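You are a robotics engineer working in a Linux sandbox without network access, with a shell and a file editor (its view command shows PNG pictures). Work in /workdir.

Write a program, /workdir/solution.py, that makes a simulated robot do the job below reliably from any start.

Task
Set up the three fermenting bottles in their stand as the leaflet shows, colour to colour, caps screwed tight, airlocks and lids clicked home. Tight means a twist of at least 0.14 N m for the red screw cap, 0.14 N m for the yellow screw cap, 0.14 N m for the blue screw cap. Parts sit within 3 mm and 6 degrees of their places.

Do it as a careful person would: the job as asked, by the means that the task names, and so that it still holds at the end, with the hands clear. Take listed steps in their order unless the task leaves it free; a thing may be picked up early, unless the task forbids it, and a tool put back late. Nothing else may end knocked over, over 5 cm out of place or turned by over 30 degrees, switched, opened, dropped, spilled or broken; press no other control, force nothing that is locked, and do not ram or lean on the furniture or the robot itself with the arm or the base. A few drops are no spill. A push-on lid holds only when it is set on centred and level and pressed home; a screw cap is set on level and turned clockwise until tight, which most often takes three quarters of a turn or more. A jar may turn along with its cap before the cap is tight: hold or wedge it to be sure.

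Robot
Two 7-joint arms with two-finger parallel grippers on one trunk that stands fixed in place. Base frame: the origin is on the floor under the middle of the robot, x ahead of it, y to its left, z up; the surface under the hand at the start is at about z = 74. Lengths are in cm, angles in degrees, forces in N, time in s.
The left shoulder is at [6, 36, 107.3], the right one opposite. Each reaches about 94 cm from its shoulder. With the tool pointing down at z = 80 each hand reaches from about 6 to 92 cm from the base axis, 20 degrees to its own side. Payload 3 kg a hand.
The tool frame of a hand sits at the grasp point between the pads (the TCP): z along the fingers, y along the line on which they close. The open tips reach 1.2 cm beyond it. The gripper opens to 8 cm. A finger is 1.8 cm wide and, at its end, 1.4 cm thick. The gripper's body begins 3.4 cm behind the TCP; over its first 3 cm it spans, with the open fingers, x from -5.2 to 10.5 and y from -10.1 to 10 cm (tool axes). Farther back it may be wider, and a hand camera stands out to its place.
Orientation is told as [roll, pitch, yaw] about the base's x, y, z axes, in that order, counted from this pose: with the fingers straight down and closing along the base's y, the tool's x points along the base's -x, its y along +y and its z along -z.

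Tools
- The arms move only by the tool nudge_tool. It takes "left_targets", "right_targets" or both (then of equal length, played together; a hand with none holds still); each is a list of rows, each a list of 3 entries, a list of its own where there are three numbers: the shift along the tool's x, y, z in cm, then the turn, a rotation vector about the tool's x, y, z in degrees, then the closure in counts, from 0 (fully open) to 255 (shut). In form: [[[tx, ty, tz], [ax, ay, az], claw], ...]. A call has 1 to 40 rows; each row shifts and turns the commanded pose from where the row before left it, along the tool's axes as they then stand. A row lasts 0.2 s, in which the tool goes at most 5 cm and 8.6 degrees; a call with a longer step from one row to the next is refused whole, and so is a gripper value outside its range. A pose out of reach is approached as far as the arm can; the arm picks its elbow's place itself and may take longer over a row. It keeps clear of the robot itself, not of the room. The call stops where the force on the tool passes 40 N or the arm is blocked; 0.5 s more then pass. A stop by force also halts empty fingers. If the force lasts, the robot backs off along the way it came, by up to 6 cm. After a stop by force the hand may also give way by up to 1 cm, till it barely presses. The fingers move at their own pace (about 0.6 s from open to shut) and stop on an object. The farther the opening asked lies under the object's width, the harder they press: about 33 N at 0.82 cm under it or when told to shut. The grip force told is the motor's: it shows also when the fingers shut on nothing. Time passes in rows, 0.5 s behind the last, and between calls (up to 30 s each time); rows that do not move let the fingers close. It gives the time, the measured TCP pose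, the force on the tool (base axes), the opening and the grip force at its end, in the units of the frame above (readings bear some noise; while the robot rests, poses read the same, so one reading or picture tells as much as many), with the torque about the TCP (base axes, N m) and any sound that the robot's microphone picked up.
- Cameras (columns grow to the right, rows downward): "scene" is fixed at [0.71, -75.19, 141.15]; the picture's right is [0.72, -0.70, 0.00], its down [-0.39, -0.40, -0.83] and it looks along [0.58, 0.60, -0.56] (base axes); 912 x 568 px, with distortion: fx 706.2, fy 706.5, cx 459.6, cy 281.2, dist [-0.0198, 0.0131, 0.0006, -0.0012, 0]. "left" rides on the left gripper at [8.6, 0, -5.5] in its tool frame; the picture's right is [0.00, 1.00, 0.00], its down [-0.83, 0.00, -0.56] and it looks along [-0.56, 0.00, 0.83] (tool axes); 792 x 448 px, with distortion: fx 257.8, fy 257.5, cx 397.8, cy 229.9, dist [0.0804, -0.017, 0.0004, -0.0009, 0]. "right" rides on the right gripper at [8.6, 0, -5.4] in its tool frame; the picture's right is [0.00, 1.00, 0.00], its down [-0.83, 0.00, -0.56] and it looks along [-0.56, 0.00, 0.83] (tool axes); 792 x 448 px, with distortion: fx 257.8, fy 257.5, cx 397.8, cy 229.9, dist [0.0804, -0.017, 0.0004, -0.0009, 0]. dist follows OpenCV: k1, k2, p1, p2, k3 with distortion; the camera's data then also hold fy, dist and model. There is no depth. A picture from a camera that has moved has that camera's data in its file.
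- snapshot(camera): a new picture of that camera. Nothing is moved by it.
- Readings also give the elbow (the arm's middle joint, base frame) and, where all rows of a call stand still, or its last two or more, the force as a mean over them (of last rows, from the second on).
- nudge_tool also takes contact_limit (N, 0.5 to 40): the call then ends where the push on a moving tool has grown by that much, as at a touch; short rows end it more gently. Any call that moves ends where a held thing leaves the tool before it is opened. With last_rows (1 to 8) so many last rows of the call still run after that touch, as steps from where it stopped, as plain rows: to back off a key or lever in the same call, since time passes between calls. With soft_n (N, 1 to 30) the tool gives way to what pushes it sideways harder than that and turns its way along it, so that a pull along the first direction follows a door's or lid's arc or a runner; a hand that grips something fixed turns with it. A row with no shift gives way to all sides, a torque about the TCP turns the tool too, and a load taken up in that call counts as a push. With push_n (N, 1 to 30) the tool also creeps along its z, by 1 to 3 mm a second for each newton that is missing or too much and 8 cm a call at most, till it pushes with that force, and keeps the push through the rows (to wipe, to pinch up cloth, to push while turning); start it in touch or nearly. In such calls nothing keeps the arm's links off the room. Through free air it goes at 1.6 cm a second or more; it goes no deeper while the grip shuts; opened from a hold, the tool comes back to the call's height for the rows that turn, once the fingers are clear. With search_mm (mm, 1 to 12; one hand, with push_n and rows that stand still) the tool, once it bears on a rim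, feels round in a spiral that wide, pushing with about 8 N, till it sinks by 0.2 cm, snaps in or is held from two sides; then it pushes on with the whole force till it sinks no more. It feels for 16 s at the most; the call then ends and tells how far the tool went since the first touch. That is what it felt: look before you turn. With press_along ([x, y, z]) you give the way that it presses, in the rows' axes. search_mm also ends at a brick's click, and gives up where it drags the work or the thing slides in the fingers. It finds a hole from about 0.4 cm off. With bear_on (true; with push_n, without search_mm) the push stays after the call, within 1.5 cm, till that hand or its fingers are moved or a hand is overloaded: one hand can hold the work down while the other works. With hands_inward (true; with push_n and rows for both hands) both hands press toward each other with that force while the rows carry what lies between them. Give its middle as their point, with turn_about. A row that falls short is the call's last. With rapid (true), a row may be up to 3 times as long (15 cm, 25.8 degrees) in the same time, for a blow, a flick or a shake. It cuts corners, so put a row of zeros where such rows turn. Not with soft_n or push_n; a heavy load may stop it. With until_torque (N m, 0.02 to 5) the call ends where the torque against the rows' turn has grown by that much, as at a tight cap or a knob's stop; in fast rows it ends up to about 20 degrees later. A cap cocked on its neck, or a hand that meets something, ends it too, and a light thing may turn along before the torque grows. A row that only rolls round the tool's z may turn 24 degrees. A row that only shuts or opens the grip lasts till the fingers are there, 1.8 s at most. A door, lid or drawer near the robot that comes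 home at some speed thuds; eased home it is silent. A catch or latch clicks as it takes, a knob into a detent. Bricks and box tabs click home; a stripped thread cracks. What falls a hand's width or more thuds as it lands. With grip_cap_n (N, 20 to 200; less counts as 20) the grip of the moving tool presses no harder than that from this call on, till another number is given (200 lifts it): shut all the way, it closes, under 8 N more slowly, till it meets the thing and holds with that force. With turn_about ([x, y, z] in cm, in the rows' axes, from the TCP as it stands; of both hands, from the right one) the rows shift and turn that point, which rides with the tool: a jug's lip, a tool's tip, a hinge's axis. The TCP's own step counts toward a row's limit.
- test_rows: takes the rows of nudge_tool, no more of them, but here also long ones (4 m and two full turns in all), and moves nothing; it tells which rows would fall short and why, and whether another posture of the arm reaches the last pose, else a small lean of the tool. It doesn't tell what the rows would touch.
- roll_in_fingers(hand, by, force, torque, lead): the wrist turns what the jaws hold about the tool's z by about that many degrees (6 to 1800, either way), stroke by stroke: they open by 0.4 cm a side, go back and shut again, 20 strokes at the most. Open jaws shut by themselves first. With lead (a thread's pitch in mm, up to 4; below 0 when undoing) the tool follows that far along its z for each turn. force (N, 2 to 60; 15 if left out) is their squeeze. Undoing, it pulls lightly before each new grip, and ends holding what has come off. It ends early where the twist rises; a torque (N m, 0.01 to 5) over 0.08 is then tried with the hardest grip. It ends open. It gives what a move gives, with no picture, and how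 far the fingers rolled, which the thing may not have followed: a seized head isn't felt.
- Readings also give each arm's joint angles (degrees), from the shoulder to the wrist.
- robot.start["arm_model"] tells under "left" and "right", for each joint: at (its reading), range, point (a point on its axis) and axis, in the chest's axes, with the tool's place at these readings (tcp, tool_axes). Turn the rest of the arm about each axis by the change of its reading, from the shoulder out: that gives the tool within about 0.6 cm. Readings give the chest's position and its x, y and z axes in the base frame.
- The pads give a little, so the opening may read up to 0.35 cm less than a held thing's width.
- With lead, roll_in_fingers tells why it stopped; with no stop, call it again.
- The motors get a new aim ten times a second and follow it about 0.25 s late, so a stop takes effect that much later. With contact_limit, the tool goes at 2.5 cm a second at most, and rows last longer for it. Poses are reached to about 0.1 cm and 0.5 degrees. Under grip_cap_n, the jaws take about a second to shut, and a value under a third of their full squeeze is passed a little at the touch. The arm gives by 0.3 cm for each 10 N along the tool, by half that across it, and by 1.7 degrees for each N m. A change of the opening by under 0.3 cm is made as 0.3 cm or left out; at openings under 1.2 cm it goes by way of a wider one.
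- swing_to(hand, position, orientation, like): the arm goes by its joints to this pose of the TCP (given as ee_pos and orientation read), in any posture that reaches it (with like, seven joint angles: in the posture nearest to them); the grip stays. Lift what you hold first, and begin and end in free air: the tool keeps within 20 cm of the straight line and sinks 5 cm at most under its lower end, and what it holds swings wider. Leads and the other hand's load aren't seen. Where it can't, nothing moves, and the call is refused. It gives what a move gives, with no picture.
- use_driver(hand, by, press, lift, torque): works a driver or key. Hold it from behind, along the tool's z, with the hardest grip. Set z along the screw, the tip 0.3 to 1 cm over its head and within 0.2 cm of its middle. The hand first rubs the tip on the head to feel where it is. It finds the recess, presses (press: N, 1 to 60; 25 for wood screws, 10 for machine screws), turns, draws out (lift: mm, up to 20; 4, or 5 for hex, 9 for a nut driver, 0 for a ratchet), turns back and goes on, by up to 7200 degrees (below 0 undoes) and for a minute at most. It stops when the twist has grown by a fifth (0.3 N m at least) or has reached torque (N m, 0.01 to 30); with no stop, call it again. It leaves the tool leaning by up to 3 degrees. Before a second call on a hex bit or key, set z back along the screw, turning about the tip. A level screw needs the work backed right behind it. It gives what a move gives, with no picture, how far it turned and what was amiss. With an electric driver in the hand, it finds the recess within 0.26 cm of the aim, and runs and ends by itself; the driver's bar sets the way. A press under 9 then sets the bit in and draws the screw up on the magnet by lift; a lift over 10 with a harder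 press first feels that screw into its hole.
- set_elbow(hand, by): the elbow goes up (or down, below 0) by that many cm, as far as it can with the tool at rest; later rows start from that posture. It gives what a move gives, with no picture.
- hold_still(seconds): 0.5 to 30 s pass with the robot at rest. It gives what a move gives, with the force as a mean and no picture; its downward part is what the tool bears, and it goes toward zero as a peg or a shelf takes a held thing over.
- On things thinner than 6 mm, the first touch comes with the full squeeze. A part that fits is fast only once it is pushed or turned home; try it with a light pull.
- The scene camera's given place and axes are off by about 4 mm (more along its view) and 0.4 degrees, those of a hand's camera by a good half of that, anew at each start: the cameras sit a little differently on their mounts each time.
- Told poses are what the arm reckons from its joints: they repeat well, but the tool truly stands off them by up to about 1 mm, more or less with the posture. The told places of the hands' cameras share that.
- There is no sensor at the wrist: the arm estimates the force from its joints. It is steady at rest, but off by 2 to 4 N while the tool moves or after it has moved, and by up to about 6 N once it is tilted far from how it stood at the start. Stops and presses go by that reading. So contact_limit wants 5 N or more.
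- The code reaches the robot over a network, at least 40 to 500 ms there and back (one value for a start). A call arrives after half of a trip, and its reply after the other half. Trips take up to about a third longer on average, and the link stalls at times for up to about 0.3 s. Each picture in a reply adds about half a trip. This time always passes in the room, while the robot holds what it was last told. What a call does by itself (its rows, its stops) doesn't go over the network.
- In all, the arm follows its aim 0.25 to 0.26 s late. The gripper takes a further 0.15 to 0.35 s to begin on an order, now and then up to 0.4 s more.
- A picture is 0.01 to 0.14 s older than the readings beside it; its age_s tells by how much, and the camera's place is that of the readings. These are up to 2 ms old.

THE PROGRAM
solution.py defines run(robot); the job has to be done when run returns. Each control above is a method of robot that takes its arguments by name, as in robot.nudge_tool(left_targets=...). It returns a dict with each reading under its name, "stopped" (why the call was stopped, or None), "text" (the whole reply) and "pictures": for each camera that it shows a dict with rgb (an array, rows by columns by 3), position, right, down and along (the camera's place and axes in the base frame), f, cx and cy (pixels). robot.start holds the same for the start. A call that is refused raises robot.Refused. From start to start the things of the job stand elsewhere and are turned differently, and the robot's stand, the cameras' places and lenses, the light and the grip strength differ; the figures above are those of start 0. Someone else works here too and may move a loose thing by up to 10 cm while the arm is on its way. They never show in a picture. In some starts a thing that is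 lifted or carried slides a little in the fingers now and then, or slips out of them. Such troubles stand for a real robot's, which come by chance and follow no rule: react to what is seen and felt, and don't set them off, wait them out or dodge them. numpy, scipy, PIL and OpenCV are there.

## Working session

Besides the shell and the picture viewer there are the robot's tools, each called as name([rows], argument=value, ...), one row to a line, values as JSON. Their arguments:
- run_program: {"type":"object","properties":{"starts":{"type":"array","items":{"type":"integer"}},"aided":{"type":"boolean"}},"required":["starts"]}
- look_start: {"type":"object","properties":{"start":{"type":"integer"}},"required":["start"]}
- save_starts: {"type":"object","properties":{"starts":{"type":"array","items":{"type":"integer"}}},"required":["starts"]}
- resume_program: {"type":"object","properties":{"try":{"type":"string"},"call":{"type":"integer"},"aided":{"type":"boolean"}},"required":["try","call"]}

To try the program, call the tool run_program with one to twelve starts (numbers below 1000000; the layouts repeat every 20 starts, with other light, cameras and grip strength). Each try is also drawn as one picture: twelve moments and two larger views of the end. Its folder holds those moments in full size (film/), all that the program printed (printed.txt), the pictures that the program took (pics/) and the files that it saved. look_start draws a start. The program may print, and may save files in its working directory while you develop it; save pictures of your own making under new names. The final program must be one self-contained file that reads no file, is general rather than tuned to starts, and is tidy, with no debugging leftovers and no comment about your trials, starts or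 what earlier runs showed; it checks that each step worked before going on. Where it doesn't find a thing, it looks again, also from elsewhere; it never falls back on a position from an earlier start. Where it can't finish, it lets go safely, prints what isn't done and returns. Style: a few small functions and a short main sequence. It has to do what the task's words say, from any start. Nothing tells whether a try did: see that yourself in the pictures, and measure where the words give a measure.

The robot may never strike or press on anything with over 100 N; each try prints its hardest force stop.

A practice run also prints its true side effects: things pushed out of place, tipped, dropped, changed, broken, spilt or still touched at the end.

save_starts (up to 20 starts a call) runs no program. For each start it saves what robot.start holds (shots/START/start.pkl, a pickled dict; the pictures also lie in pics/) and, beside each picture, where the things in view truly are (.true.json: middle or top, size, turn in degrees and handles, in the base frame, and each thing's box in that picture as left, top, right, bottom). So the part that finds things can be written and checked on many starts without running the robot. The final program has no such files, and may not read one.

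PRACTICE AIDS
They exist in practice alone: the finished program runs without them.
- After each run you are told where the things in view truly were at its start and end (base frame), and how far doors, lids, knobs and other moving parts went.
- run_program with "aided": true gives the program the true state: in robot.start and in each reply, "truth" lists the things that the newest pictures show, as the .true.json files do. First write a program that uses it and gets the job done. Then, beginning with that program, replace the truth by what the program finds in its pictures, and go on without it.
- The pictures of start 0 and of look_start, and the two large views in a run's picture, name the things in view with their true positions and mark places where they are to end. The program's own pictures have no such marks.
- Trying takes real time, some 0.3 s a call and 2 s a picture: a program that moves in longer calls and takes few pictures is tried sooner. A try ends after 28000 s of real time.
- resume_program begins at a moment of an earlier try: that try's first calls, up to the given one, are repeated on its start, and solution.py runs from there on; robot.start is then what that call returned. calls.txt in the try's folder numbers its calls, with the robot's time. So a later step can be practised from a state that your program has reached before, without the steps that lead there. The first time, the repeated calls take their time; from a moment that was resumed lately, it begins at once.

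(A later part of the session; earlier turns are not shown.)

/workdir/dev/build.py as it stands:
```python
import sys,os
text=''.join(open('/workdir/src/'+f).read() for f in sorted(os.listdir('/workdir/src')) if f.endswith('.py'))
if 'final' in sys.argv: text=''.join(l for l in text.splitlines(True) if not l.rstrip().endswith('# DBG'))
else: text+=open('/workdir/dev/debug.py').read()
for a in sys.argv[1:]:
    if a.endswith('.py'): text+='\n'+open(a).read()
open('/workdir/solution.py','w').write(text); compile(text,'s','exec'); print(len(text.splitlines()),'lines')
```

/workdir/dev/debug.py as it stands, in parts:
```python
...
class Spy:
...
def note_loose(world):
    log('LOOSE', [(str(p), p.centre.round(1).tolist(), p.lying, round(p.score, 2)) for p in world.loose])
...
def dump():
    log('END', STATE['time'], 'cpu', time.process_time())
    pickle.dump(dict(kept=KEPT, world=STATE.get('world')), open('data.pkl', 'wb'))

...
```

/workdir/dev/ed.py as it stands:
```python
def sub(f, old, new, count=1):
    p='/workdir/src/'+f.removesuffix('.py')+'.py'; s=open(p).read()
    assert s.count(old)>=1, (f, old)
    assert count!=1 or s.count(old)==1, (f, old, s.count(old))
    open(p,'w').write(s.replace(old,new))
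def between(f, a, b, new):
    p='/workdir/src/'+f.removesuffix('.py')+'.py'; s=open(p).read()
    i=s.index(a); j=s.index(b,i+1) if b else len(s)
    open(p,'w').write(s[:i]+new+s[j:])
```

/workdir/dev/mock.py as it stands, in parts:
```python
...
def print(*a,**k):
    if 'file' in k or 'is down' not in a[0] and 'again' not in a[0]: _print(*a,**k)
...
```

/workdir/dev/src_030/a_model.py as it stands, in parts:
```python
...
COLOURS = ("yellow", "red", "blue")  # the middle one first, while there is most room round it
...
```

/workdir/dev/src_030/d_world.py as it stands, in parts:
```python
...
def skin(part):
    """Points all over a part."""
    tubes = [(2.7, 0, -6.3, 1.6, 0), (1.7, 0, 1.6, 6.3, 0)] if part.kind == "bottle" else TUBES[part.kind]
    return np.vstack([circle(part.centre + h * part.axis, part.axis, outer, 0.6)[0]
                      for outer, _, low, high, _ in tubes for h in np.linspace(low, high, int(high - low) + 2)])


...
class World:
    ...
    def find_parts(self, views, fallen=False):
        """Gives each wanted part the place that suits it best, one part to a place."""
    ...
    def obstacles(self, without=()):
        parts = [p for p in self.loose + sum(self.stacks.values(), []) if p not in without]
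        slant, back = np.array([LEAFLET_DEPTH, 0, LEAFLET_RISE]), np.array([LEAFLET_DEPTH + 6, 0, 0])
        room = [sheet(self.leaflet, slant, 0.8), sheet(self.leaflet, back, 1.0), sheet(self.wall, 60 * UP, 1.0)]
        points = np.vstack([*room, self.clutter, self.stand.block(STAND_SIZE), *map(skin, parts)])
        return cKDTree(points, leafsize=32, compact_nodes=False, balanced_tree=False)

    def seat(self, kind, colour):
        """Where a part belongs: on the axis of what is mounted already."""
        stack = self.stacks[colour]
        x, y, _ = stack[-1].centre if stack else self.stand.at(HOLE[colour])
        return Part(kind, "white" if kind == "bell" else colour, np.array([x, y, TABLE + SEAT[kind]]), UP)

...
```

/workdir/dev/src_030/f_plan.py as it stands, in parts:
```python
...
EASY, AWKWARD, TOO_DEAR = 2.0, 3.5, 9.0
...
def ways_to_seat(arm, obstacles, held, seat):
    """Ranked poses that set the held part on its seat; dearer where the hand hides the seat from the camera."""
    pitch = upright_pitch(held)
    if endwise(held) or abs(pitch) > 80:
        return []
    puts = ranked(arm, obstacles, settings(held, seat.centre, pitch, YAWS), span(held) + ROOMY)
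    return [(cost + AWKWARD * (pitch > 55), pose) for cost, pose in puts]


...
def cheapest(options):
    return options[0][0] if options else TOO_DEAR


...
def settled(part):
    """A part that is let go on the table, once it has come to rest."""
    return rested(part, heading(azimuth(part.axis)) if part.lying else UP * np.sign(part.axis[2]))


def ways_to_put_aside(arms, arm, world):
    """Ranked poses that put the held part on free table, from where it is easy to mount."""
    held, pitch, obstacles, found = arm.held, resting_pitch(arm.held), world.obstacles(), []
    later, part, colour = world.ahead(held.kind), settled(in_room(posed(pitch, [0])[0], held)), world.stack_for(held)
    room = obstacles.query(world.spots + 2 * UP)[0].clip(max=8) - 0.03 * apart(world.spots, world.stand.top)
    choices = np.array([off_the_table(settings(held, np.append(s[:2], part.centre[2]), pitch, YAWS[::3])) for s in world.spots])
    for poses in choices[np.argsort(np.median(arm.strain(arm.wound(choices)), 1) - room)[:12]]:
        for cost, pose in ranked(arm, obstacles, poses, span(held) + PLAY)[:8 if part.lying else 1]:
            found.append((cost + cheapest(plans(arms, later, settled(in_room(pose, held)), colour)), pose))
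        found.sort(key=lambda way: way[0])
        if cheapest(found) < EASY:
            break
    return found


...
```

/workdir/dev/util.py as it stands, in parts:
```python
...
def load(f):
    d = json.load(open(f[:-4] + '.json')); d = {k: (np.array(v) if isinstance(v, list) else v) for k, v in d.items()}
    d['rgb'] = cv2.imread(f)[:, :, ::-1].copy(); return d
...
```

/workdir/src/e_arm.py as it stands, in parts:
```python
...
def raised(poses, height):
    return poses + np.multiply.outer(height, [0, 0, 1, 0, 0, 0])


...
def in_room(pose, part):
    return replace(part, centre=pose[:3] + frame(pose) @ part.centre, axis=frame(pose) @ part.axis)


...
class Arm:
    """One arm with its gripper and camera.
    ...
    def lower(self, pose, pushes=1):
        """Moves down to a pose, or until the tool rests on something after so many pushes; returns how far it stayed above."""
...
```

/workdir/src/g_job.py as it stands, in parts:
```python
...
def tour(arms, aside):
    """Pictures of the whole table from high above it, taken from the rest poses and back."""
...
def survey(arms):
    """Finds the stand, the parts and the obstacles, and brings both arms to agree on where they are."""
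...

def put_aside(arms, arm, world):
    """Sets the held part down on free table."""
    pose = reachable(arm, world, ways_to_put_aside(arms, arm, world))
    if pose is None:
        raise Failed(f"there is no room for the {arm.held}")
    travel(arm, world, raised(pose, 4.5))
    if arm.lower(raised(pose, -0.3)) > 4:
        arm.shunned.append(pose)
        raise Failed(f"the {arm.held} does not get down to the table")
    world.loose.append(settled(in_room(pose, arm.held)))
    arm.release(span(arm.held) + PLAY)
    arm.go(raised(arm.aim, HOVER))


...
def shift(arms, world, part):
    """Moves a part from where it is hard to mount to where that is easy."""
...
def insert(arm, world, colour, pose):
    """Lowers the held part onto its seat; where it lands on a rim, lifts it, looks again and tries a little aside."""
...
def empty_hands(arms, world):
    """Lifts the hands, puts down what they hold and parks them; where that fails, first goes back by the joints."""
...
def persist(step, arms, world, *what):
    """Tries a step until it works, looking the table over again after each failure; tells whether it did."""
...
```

```bash
cd /workdir && python - <<'E'
from PIL import Image
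import pickle,glob
K=pickle.load(open('runs/035_start4/data.pkl','rb'))['kept']
import os
ims=[]
for i in (37,65,66):
    n=K[i]['n']; f=glob.glob(f'runs/035_start4/pics/{n:03d}_*.png'); print(i,n,f)
    ims.append(Image.open(f[0]))
K=pickle.load(open('runs/035_start9/data.pkl','rb'))['kept']
for i,k in enumerate(K):
    if k['tag'] and k['tag'][0]=='hover' and k['held'] and k['held']['kind']=='bottle' and k['pose'][4]<-60: print(i,k['pose']); j=k['n']
ims.append(Image.open(glob.glob(f'runs/035_start9/pics/{j:03d}_*.png')[0]))
W=Image.new('RGB',(1584,896))
for i,m in enumerate(ims): W.paste(m,(792*(i%2),448*(i//2)))
W.save('/tmp/a.png')
E
head -30 dev/x7.py dev/x6.py dev/x5.py | cut -c1-170
```

```text
37 156 []
==> dev/x7.py <==
def stroke(arm, start, length):
    arm.go(start, start, pace=(1.2, 8))
    arm.grip(0)
    arm.press(CAP_PUSH)
    arm.press(CAP_PUSH)
    rows = []
    cap = STATE["cap"]
    while not rows or len(rows) < 28 and arm.pose[2] > start[2] - 0.55:
        arm.press(CAP_PUSH, length / 28)
        c, b = true_of(cap), true_of(replace(cap, kind='bottle'))
        rows.append([arm.read("ft_torque")[2], arm.read("wrist_force")[2], arm.pose[5] - arm.aim[5], arm.pose[2], arm.pose[2] - arm.aim[2],
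                     *((b['yaw'], (c['yaw'] - b['yaw']) % 360) if c and b else (np.nan, np.nan))])
    R = np.array(rows)
    STATE.setdefault("strokes", []).append((cap.colour, arm.side, length, R))
    pickle.dump(STATE["strokes"], open("strokes.pkl", "wb"))
    print("STROKE", cap.colour, arm.side, len(R), "tz %.3f +- %.3f  Fz %.1f  yawlag %.2f  zlag %.2f  z %.2f..%.2f" % (R[:,0].mean(), R[:,0].std(), R[:,1].mean(), R[:,2].m
    arm.release(WIDTH["cap"] + ROOMY)
    return 0.8 * len(R) * length / 28, R[:,0].mean()
_mount = mount
def mount(arms, world, kind, colour):
    if STEPS.index(kind) < 3: _mount(arms, world, kind, colour)

==> dev/x6.py <==
import base64
S=pickle.loads(base64.b64decode(b'gASVlJ4AAAAAAAB9lCiMAVeUfZQojAVzdGFuZJSMFm51bXB5Ll9jb3JlLm11bHRpYXJyYXmUjAxfcmVjb25zdHJ1Y3SUk5SMBW51bXB5lIwHbmRhcnJheZSTlEsAhZRDAWKUh5RS
_Arm=Arm
def Arm(robot,side):
    robot.start.setdefault('arm_model',S['model']); robot.start.setdefault('chest position',S['chest'])
    robot.start['pictures']={side:dict(rgb=np.ones((448,792,3)))}
    a=_Arm(robot,side); a.camera.white=S['white'][side]; a.camera.fix,a.camera.offset=S['W']['cams'][side]; a.home=S['home'][side]; a.aim=a.pose
    return a
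def survey(arms):
    W=S['W']; w=World(Stand(*W['stand']),W['leaflet'],W['wall'],W['clutter']); w.loose=[Part(*p) for p in W['loose']]; w.find_spots(); STATE['world']=W
    for c,n in zip(COLOURS,S['counts']):
        for k in STEPS[:n]: w.stacks[c].append(w.seat(k,c))
    w.loose=[]; w.find_parts(tour(arms,0),True); note_loose(w)
    return w
def make_room(*a): pass
def tighten(*a): pass
STEPS_='bottle'
_mount=mount
def mount(arms,world,kind,colour):
    if kind in STEPS_ and len(world.stacks[colour])==STEPS.index(kind): _mount(arms,world,kind,colour)

==> dev/x5.py <==
# practice only: first lays down and inverts some parts, then does the job
_survey, _on_table, _wtg = survey, on_table, ways_to_grasp
def believed(view, part):
    seen = _on_table(view, part)
    return seen if seen.axis @ part.axis > 0 else resting(part.kind, part.colour, painted_middle(seen), -seen.axis)
def around(arms, world, part, state):
    for arm in arms:
        if apart(arm.aim[:3], part.centre) < 8:
            obstacles = world.obstacles([part]); arm.grip(WIDTH[part.kind] + PLAY); a = azimuth(part.axis)
            for pitch, yaw in ((0, 0), (46, 180), (-26, 180), (20, 90), (46, 0)):
                r = ranked(arm, obstacles, grasps(part, pitch, [a + yaw]), 5)
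                if r and r[0][0] < 4:
                    try: travel(arm, world, raised(r[0][1], HOVER))
                    except Failed: continue
                    STATE['tag'] = (state, dict(vars(part))); arm.look()
def survey(arms):
    global on_table, ways_to_grasp
    world = _survey(arms); on_table = believed
    for kind in ('cap', 'lid', 'bell'):
        parts = sorted((p for p in world.loose if p.kind == kind), key=lambda p: cheapest(_wtg(arms, world, replace(p, axis=-UP))) if 0 else apart(p.centre, np.array([55.
        for n, part in enumerate(parts):
            try:
                part.axis = -UP; shift(arms, world, part); part = world.loose[-1]
                around(arms, world, replace(part, axis=-part.axis), 'lying')
                if n == 0:
                    ways_to_grasp = lambda a, w, p: [x for x in _wtg(a, w, p) if not endwise(h := in_tool(x[2][0][1], p)) and abs(upright_pitch(h)) < 50]
                    shift(arms, world, part); ways_to_grasp = _wtg
                    around(arms, world, replace(world.loose[-1], axis=-UP), 'inverted')
            except Failed as trouble:
                print('(setting up)', trouble); ways_to_grasp = _wtg; empty_hands(arms, world)Traceback (most recent call last):
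  File "<stdin>", line 8, in <module>
IndexError: list index out of range
```

View /tmp/a.png

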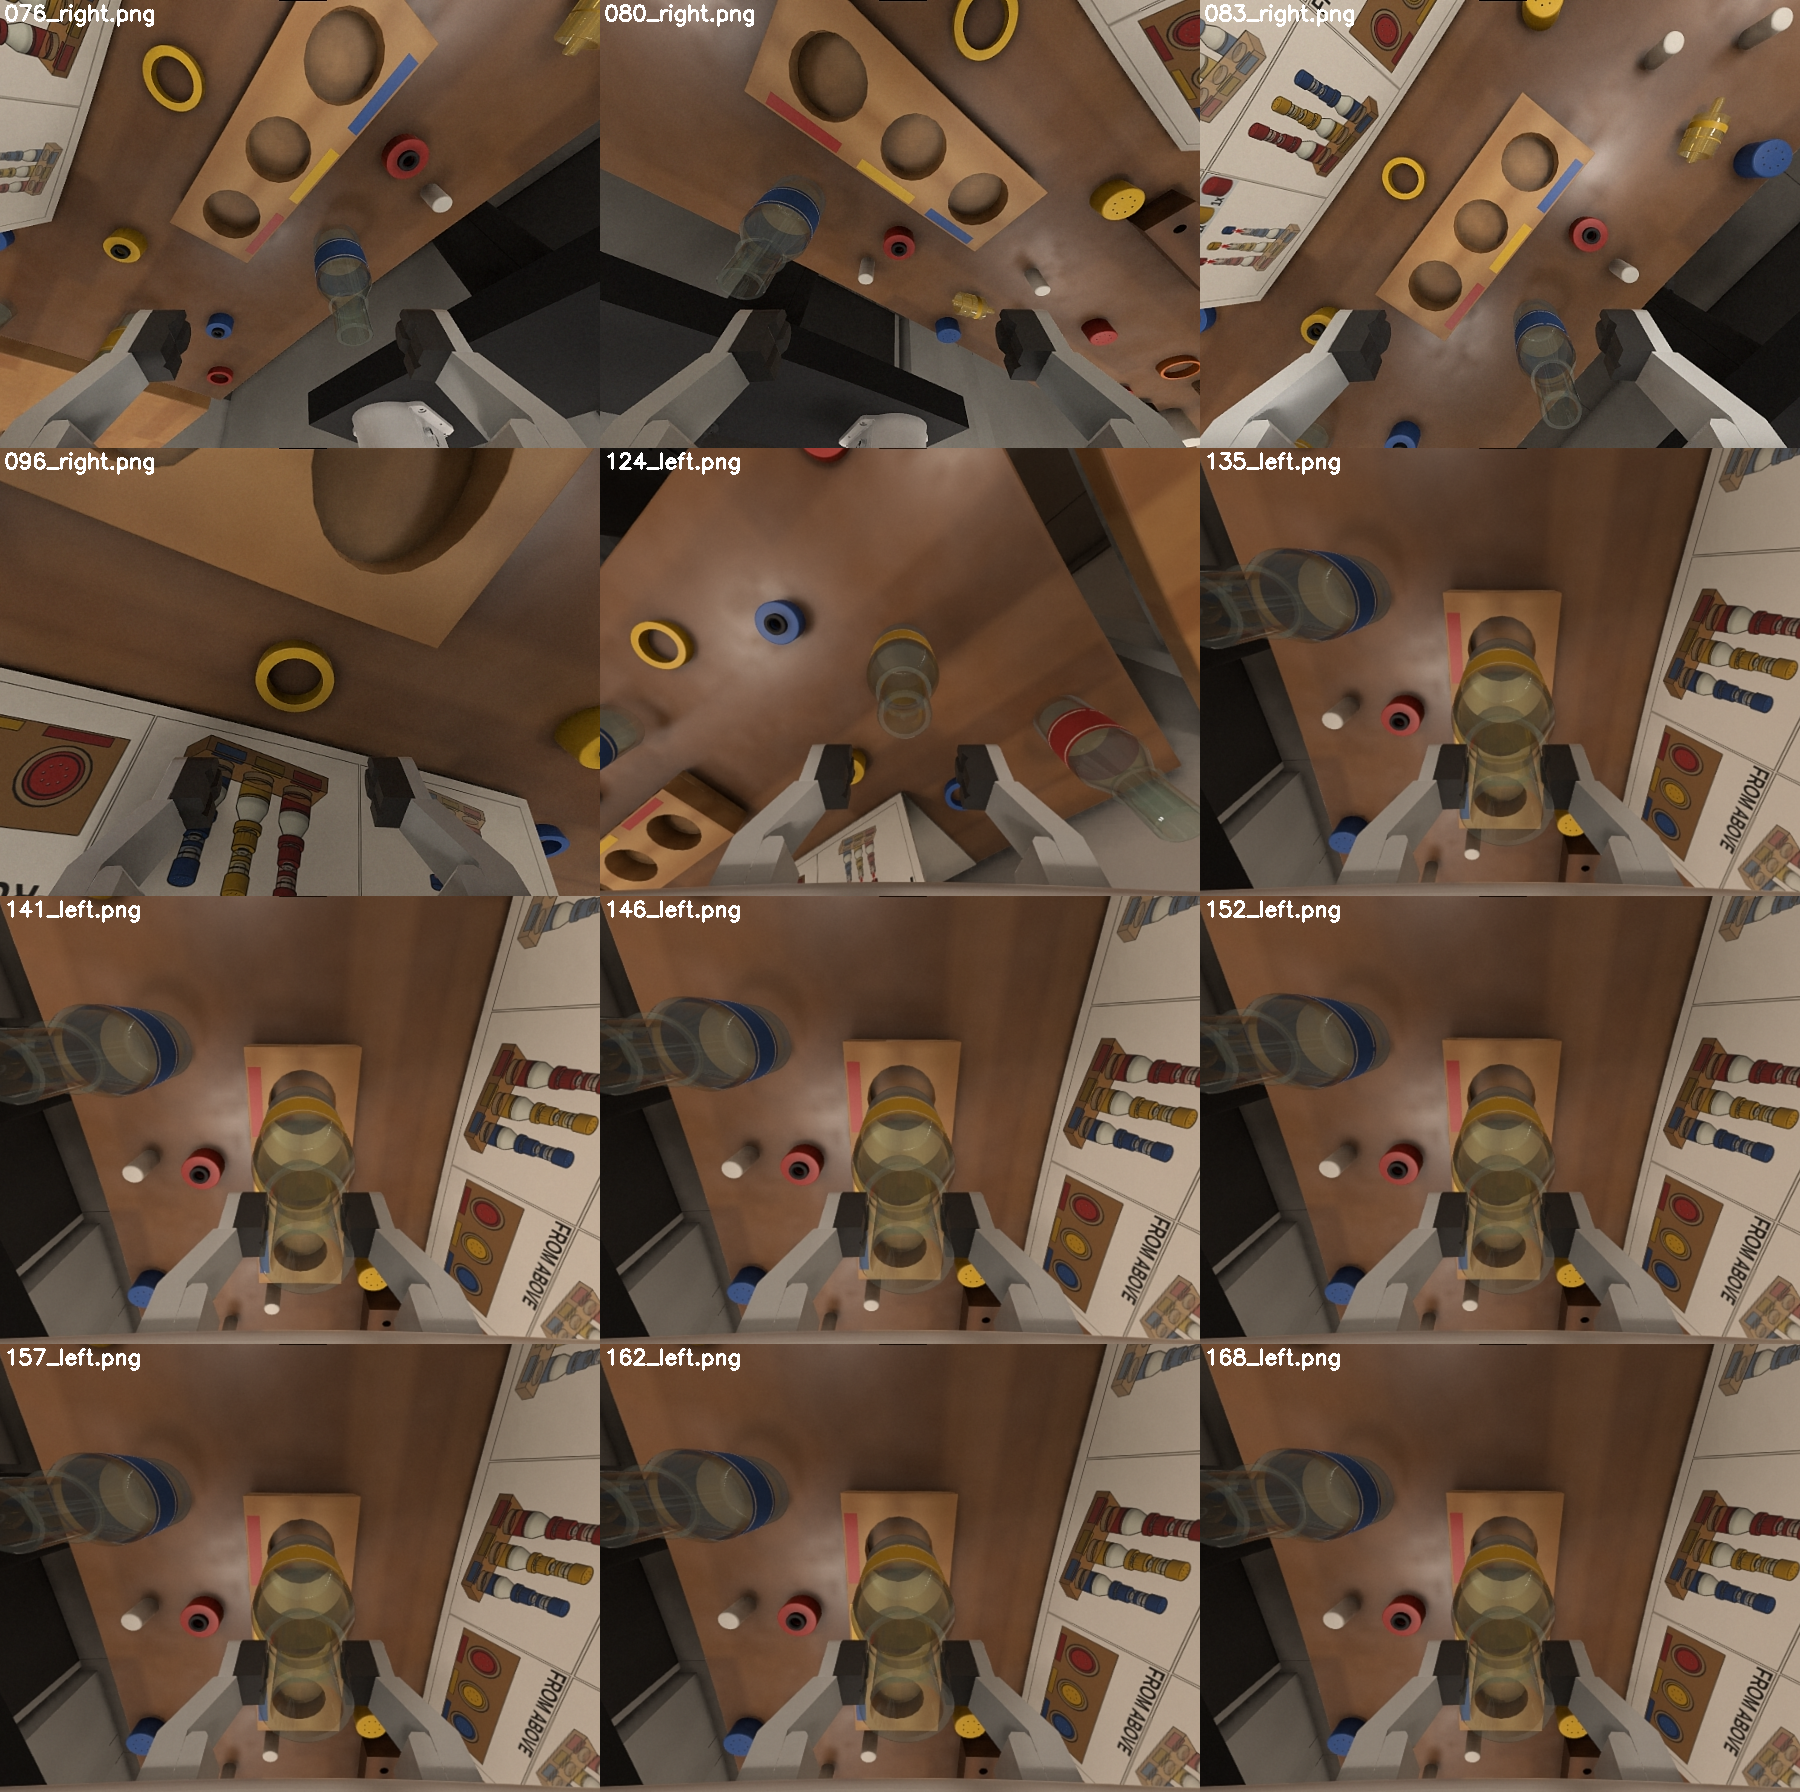

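```bash
cd /workdir && python - <<'E'
from PIL import Image
import pickle,glob,numpy as np
ims=[]
def pics(r): return sorted(f for f in glob.glob(f'runs/{r}/pics/*.png') if not f.split('/')[-1].startswith('000'))
P=pics('035_start4'); K=pickle.load(open('runs/035_start4/data.pkl','rb'))['kept']; print(len(P),len(K))
for i in (37,65,66): ims.append(Image.open(P[i]))
P=pics('035_start9'); K=pickle.load(open('runs/035_start9/data.pkl','rb'))['kept']
j=[i for i,k in enumerate(K) if k['tag'] and k['tag'][0]=='hover' and k['pose'][4]<-60][-1]
ims.append(Image.open(P[j]))
W=Image.new('RGB',(1584,896))
for i,m in enumerate(ims): W.paste(m,(792*(i%2),448*(i//2)))
W.save('/tmp/a.png')
h=lambda a:np.array([np.cos(np.radians(a)),np.sin(np.radians(a))])
def gap(p): 
    d=np.array(p)-[54.7,-7.4]; return np.linalg.norm(np.maximum(abs(np.array([d@h(-147),d@h(-57)]))-[12.5,4.5],0))
print('upright bottle axis to stand',gap([64.12,3.94]),'(radius 2.7)')
print('lying bottle axis to stand',min(gap(np.array([57.24,12.77])-s*h(120)) for s in np.linspace(0,11.3,20)))
E
```

```text
120 120
upright bottle axis to stand 1.5764834071163047 (radius 2.7)
lying bottle axis to stand 0.02419627328920626
```

View /tmp/a.png

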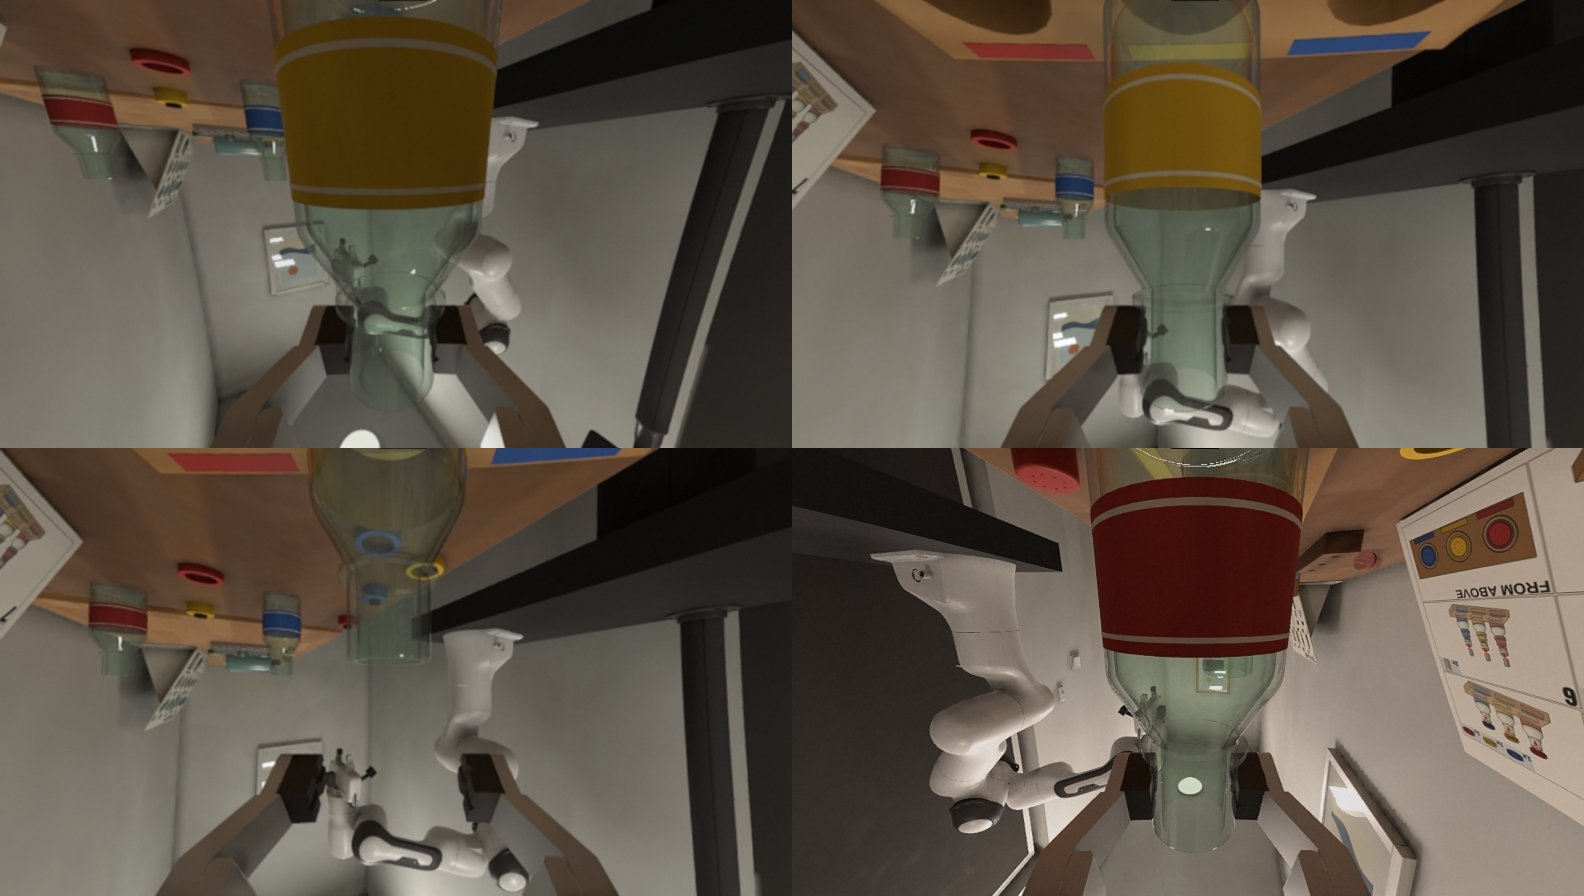

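```bash
cd /workdir && export OMP_NUM_THREADS=1 && python - <<'E'
import sys; sys.path.insert(0,'dev')
from ed import sub
sub('f_plan.py','''"""Ranked poses that set the held part on its seat; dearer where the hand hides the seat from the camera."""''',
 '''"""Ranked poses that set the held part on its seat; dearer where the camera does not see the seat."""''')
sub('f_plan.py','''    return [(cost + AWKWARD * (pitch > 55), pose) for cost, pose in puts]''',
'''    blind = pitch > 55 or held.kind == "bottle" and pitch < -58
    return [(cost + TOO_DEAR * blind if held.kind == "bottle" else cost + AWKWARD * blind, pose) for cost, pose in puts]''')
sub('f_plan.py','''    blind = pitch > 55 or held.kind == "bottle" and pitch < -58
    return [(cost + TOO_DEAR * blind if held.kind == "bottle" else cost + AWKWARD * blind, pose) for cost, pose in puts]''',
'''    blind = pitch > 55 or held.kind == "bottle" and pitch < -58
    return [(cost + AWKWARD * blind, pose) for cost, pose in puts]''')
sub('f_plan.py','''            found.append((cost + cheapest(plans(arms, later, settled(in_room(pose, held)), colour)), pose))
''','''            put = settled(in_room(pose, held))
            if obstacles.query(skin(put))[0].min() > 1:
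                found.append((cost + cheapest(plans(arms, later, put, colour)), pose))
''')
sub('g_job.py','''def put_aside(arms, arm, world):
    """Sets the held part down on free table."""''','''def put_aside(arms, arm, world, sag=1.5):
    """Sets the held part down on free table; it may hang lower in the fingers than it seems to, by up to sag."""''')
sub('g_job.py','''    if arm.lower(raised(pose, -0.3)) > 4:''','''    if arm.lower(raised(pose, -0.3)) > sag + 0.3:''')
sub('g_job.py','''                    put_aside(arms, arm, world)
            return park''','''                    put_aside(arms, arm, world, 4 if by_joints else 1.5)
            return park''')
E
cat > dev/t_fallen.py <<'E'
# practice only: lays the bottles down, then mounts them
def run(robot):
    global ways_to_grasp, resting_pitch, plans
    robot = Spy(robot)
    arms = [Arm(robot, side) for side in ("left", "right")]
    keep_ = ways_to_grasp, resting_pitch, plans
    rng = np.random.default_rng(int(abs(robot.start["left_ee_pos"][0]) * 100))
    try:
        world = survey(arms)
        ways_to_grasp = lambda a, w, p: [x for x in keep_[0](a, w, p) if p.lying or x[2][0][1][4] >= 36]
        resting_pitch = lambda held: -32.0
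        plans = lambda *a: [(2 + rng.random(),)]
        for part in [p for p in world.loose if p.kind == "bottle"]:
            try:
                shift(arms, world, part)
            except Failed as trouble:
                print("(setting up)", trouble)
                empty_hands(arms, world)
        ways_to_grasp, resting_pitch, plans = keep_
        empty_hands(arms, world)
        world.find_parts(tour(arms, 0), fallen=True); note_loose(world)
        print([(str(p), p.centre.round(1).tolist(), p.lying) for p in world.loose if p.kind == "bottle"])
        for colour in COLOURS:
            print(colour, persist(mount, arms, world, "bottle", colour))
        empty_hands(arms, world)
    finally:
        dump()
E
python dev/build.py && time python dev/mock.py 0 13 15 | grep -v tight; python dev/build.py dev/t_fallen.py
```

```text
1551 lines
0 time 1086 calls 459 tests 117 pics 63 cpu 48 SHIFT yellow ring [87. 23.] p46 2.7; SHIFT yellow airlock [ 57. -32.] p20 0.5; SHIFT red airlock [ 60. -55.] p12 0.3; blue airlock [ 85. -45.] p20 3.47;
13 time 1027 calls 440 tests 109 pics 62 cpu 43 blue cap [76. 22.] p46 3.2; SHIFT red airlock [ 58. -43.] p46 6.2; SHIFT blue airlock [ 72. -33.] p-12 1.5;
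15 time 1074 calls 457 tests 113 pics 63 cpu 30 SHIFT red lid [ 68. -12.] p0 0.9; yellow airlock [ 74. -38.] p28 3.42; SHIFT red airlock [ 55. -48.] p20 0.6; SHIFT blue airlock [ 64. -42.] p0 7.1; yellow lid [ 68. -31.] p-20 3.1;
1579 lines
real	2m2.748s
user	2m0.551s
sys	0m1.074s
```

```bash
cd /workdir && sed -i 's/x\[2\]\[0\]\[1\]\[4\] >= 36/x[2][0][1][4] == -36/; s/lambda held: -32.0/lambda held: 54.0/' dev/t_fallen.py && python dev/build.py dev/t_fallen.py
```

```text
1579 lines
```

run_program(starts=[1,4,7,12], aided=true)

```text
start 1: the program ran to its end; ended at 831 s after 388 calls; force stops 0; side effects: none; picture: runs/036_start1/film.png
truly, at the start (base frame, cm): bottle stand middle [57.0, 4.0, 75.5], turned -90.0 degrees; red brew bottle middle [67.6, 39.0, 80.3], turned 93.0 degrees; red neck ring middle [58.8, 36.4, 74.5], turned -86.0 degrees; airlock bell middle [49.7, -24.6, 75.5], turned 83.0 degrees; yellow brew bottle middle [60.3, 23.6, 80.3], turned -49.0 degrees; yellow neck ring middle [45.1, -9.0, 74.5], turned 142.0 degrees; airlock bell middle [57.5, -27.9, 75.5], turned -60.0 degrees; blue brew bottle middle [45.2, 27.1, 80.3], turned 1.0 degrees; blue neck ring middle [67.5, 9.5, 74.5], turned 158.0 degrees; airlock bell middle [41.3, -16.3, 75.5], turned 115.0 degrees; red screw cap middle [44.2, 42.2, 75.1], turned -133.0 degrees; red airlock middle [65.3, -14.5, 75.5], turned -95.0 degrees; red vented lid middle [45.5, -1.6, 75.0], turned -105.0 degrees; yellow screw cap middle [42.6, 6.8, 75.1], turned -36.0 degrees; yellow airlock middle [54.2, -16.4, 75.5], turned -119.0 degrees; yellow vented lid middle [47.8, -31.5, 75.0], turned 41.0 degrees
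truly, at the end (base frame, cm): bottle stand middle [57.0, 4.0, 75.5], turned -90.0 degrees; red brew bottle middle [57.0, 12.0, 81.3], turned 104.0 degrees; red neck ring middle [58.8, 36.4, 74.5], turned -86.0 degrees; airlock bell middle [49.7, -24.6, 75.5], turned 83.0 degrees; yellow brew bottle middle [57.0, 4.0, 81.3], turned -81.0 degrees; yellow neck ring middle [45.1, -9.0, 74.5], turned 142.0 degrees; airlock bell middle [57.5, -27.9, 75.5], turned -60.0 degrees; blue brew bottle middle [57.1, -3.9, 81.3], turned -56.0 degrees; blue neck ring middle [67.5, 9.5, 74.5], turned 158.0 degrees; airlock bell middle [41.3, -16.3, 75.5], turned 115.0 degrees; red screw cap middle [44.2, 42.2, 75.1], turned -133.0 degrees; red airlock middle [65.3, -14.5, 75.5], turned -95.0 degrees; red vented lid middle [45.5, -1.6, 75.0], turned -105.0 degrees; yellow screw cap middle [42.6, 6.8, 75.1], turned -36.0 degrees; yellow airlock middle [54.2, -16.4, 75.5], turned -119.0 degrees; yellow vented lid middle [47.8, -31.5, 75.0], turned 41.0 degrees
[('red bottle', [52.6, 39.4, 76.7], np.True_), ('yellow bottle', [56.2, 24.0, 76.7], np.True_), ('blue bottle', [67.6, 40.1, 76.7], np.True_)]
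the yellow bottle is not on its seat; looking again
yellow True
something is in the way of the red bottle; looking again
the red bottle is not on its seat; looking again
red True
blue True

start 4: the program ran to its end; ended at 595 s after 300 calls; force stops 0; side effects: none; picture: runs/036_start4/film.png
truly, at the start (base frame, cm): bottle stand middle [54.7, -7.4, 75.5], turned -147.0 degrees; red brew bottle middle [73.8, 38.1, 80.3], turned -133.0 degrees; red neck ring middle [61.1, 15.1, 74.5], turned -111.0 degrees; airlock bell middle [55.9, -24.2, 75.5], turned 126.0 degrees; yellow brew bottle middle [73.0, 28.9, 80.3], turned 131.0 degrees; yellow neck ring middle [41.2, 8.7, 74.5], turned -132.0 degrees; airlock bell middle [54.6, -40.3, 75.5], turned 13.0 degrees; blue brew bottle middle [54.1, 29.0, 80.3], turned 138.0 degrees; blue neck ring middle [53.2, 7.5, 74.5], turned -103.0 degrees; airlock bell middle [49.2, -22.2, 75.5], turned -88.0 degrees; red screw cap middle [41.3, 35.3, 75.1], turned -67.0 degrees; red airlock middle [67.3, -49.8, 75.5], turned 82.0 degrees; red vented lid middle [43.8, -32.2, 75.0], turned -100.0 degrees; yellow screw cap middle [65.3, 41.3, 75.1], turned -80.0 degrees; yellow airlock middle [72.0, -36.9, 75.5], turned 94.0 degrees; yellow vented lid middle [44.2, -41.0, 75.0], turned 122.0 degrees
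truly, at the end (base frame, cm): bottle stand middle [54.7, -7.4, 75.5], turned -147.0 degrees; red brew bottle middle [61.6, -3.0, 81.3], turned -149.0 degrees; red neck ring middle [61.1, 15.1, 74.5], turned -111.0 degrees; airlock bell middle [55.9, -24.2, 75.5], turned 126.0 degrees; yellow brew bottle middle [54.8, -7.3, 81.3], turned 103.0 degrees; yellow neck ring middle [41.2, 8.7, 74.5], turned -132.0 degrees; airlock bell middle [54.6, -40.3, 75.5], turned 13.0 degrees; blue brew bottle middle [48.0, -11.7, 81.3], turned 75.0 degrees; blue neck ring middle [53.2, 7.5, 74.5], turned -103.0 degrees; airlock bell middle [49.2, -22.2, 75.5], turned -88.0 degrees; red screw cap middle [41.3, 35.3, 75.1], turned -67.0 degrees; red airlock middle [67.3, -49.8, 75.5], turned 82.0 degrees; red vented lid middle [43.8, -32.2, 75.0], turned -100.0 degrees; yellow screw cap middle [65.3, 41.3, 75.1], turned -80.0 degrees; yellow airlock middle [72.0, -36.9, 75.5], turned 94.0 degrees; yellow vented lid middle [44.2, -41.0, 75.0], turned 122.0 degrees
[('yellow bottle', [52.2, 23.6, 76.7], np.True_), ('blue bottle', [60.0, 24.0, 76.7], np.True_), ('red bottle', [56.2, 36.4, 76.7], np.True_)]
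the yellow bottle is not on its seat; looking again
yellow True
red True
blue True

start 7: the program ran to its end; ended at 501 s after 256 calls; force stops 0; side effects: none; picture: runs/036_start7/film.png
truly, at the start (base frame, cm): bottle stand middle [57.0, -16.0, 75.5], turned -90.0 degrees; red brew bottle middle [56.4, 17.4, 80.3], turned 134.0 degrees; red neck ring middle [65.2, 2.7, 74.5], turned -40.0 degrees; airlock bell middle [41.1, -31.4, 75.5], turned -101.0 degrees; yellow brew bottle middle [73.5, 10.9, 80.3], turned 167.0 degrees; yellow neck ring middle [45.5, 3.3, 74.5], turned -5.0 degrees; airlock bell middle [50.6, -51.7, 75.5], turned -91.0 degrees; blue brew bottle middle [57.0, 8.4, 80.3], turned -80.0 degrees; blue neck ring middle [78.2, 19.5, 74.5], turned 55.0 degrees; airlock bell middle [56.6, -48.7, 75.5], turned -116.0 degrees; red screw cap middle [44.0, -19.6, 75.1], turned 70.0 degrees; red airlock middle [67.0, -33.5, 75.5], turned -107.0 degrees; red vented lid middle [49.8, -57.1, 75.0], turned 126.0 degrees; yellow screw cap middle [48.2, -2.8, 75.1], turned -96.0 degrees; yellow airlock middle [67.1, -20.9, 75.5], turned 79.0 degrees; yellow vented lid middle [54.6, -33.5, 75.0], turned -7.0 degrees
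truly, at the end (base frame, cm): bottle stand middle [57.0, -16.0, 75.5], turned -90.0 degrees; red brew bottle middle [56.9, -8.1, 81.3], turned 116.0 degrees; red neck ring middle [65.2, 2.7, 74.5], turned -40.0 degrees; airlock bell middle [41.1, -31.4, 75.5], turned -101.0 degrees; yellow brew bottle middle [57.1, -16.0, 81.3], turned 138.0 degrees; yellow neck ring middle [45.5, 3.3, 74.5], turned -5.0 degrees; airlock bell middle [50.6, -51.7, 75.5], turned -91.0 degrees; blue brew bottle middle [57.0, -24.1, 81.3], turned -119.0 degrees; blue neck ring middle [78.2, 19.5, 74.5], turned 55.0 degrees; airlock bell middle [56.6, -48.7, 75.5], turned -116.0 degrees; red screw cap middle [44.0, -19.6, 75.1], turned 70.0 degrees; red airlock middle [67.0, -33.5, 75.5], turned -107.0 degrees; red vented lid middle [49.8, -57.1, 75.0], turned 126.0 degrees; yellow screw cap middle [48.2, -2.8, 75.1], turned -96.0 degrees; yellow airlock middle [67.1, -20.9, 75.5], turned 79.0 degrees; yellow vented lid middle [54.6, -33.5, 75.0], turned -7.0 degrees
[('red bottle', [52.1, 15.3, 76.7], np.True_), ('yellow bottle', [63.5, 16.1, 76.7], np.True_), ('blue bottle', [60.5, -36.2, 76.7], np.True_)]
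yellow True
red True
blue True

start 12: the program ran to its end; ended at 447 s after 244 calls; force stops 0; side effects: none; picture: runs/036_start12/film.png
truly, at the start (base frame, cm): bottle stand middle [52.9, -2.9, 75.5], turned -175.0 degrees; red brew bottle middle [58.0, 8.7, 80.3], turned 81.0 degrees; red neck ring middle [43.6, 42.2, 74.5], turned 104.0 degrees; airlock bell middle [53.5, -25.6, 75.5], turned 166.0 degrees; yellow brew bottle middle [64.6, 33.4, 80.3], turned -70.0 degrees; yellow neck ring middle [42.9, 34.0, 74.5], turned -102.0 degrees; airlock bell middle [44.9, -35.1, 75.5], turned -50.0 degrees; blue brew bottle middle [62.0, 23.9, 80.3], turned 162.0 degrees; blue neck ring middle [48.5, 20.1, 74.5], turned 3.0 degrees; airlock bell middle [49.8, -37.2, 75.5], turned 140.0 degrees; red screw cap middle [65.4, 13.8, 75.1], turned 76.0 degrees; red airlock middle [79.9, -40.3, 75.5], turned -159.0 degrees; red vented lid middle [47.7, -12.9, 75.0], turned -159.0 degrees; yellow screw cap middle [54.3, 34.4, 75.1], turned -167.0 degrees; yellow airlock middle [57.7, -47.2, 75.5], turned -173.0 degrees; yellow vented lid middle [76.9, -33.5, 75.0], turned 177.0 degrees
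truly, at the end (base frame, cm): bottle stand middle [52.9, -2.9, 75.5], turned -175.0 degrees; red brew bottle middle [60.9, -2.3, 81.3], turned 74.0 degrees; red neck ring middle [43.6, 42.2, 74.5], turned 104.0 degrees; airlock bell middle [53.5, -25.6, 75.5], turned 166.0 degrees; yellow brew bottle middle [52.9, -2.8, 81.3], turned -97.0 degrees; yellow neck ring middle [42.9, 34.0, 74.5], turned -102.0 degrees; airlock bell middle [44.9, -35.1, 75.5], turned -50.0 degrees; blue brew bottle middle [44.9, -3.4, 81.3], turned 104.0 degrees; blue neck ring middle [48.5, 20.1, 74.5], turned 3.0 degrees; airlock bell middle [49.8, -37.2, 75.5], turned 140.0 degrees; red screw cap middle [65.4, 13.8, 75.1], turned 76.0 degrees; red airlock middle [79.9, -40.3, 75.5], turned -159.0 degrees; red vented lid middle [47.7, -12.9, 75.0], turned -159.0 degrees; yellow screw cap middle [54.3, 34.4, 75.1], turned -167.0 degrees; yellow airlock middle [57.7, -47.2, 75.5], turned -173.0 degrees; yellow vented lid middle [76.9, -33.5, 75.0], turned 177.0 degrees
(setting up) the fingers missed the blue bottle
(setting up) the fingers missed the yellow bottle
[('red bottle', [47.9, -23.7, 76.7], np.True_), ('blue bottle', [62.1, 23.9, 80.3], np.False_), ('yellow bottle', [64.8, 33.5, 80.3], np.False_)]
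yellow True
red True
blue True
```

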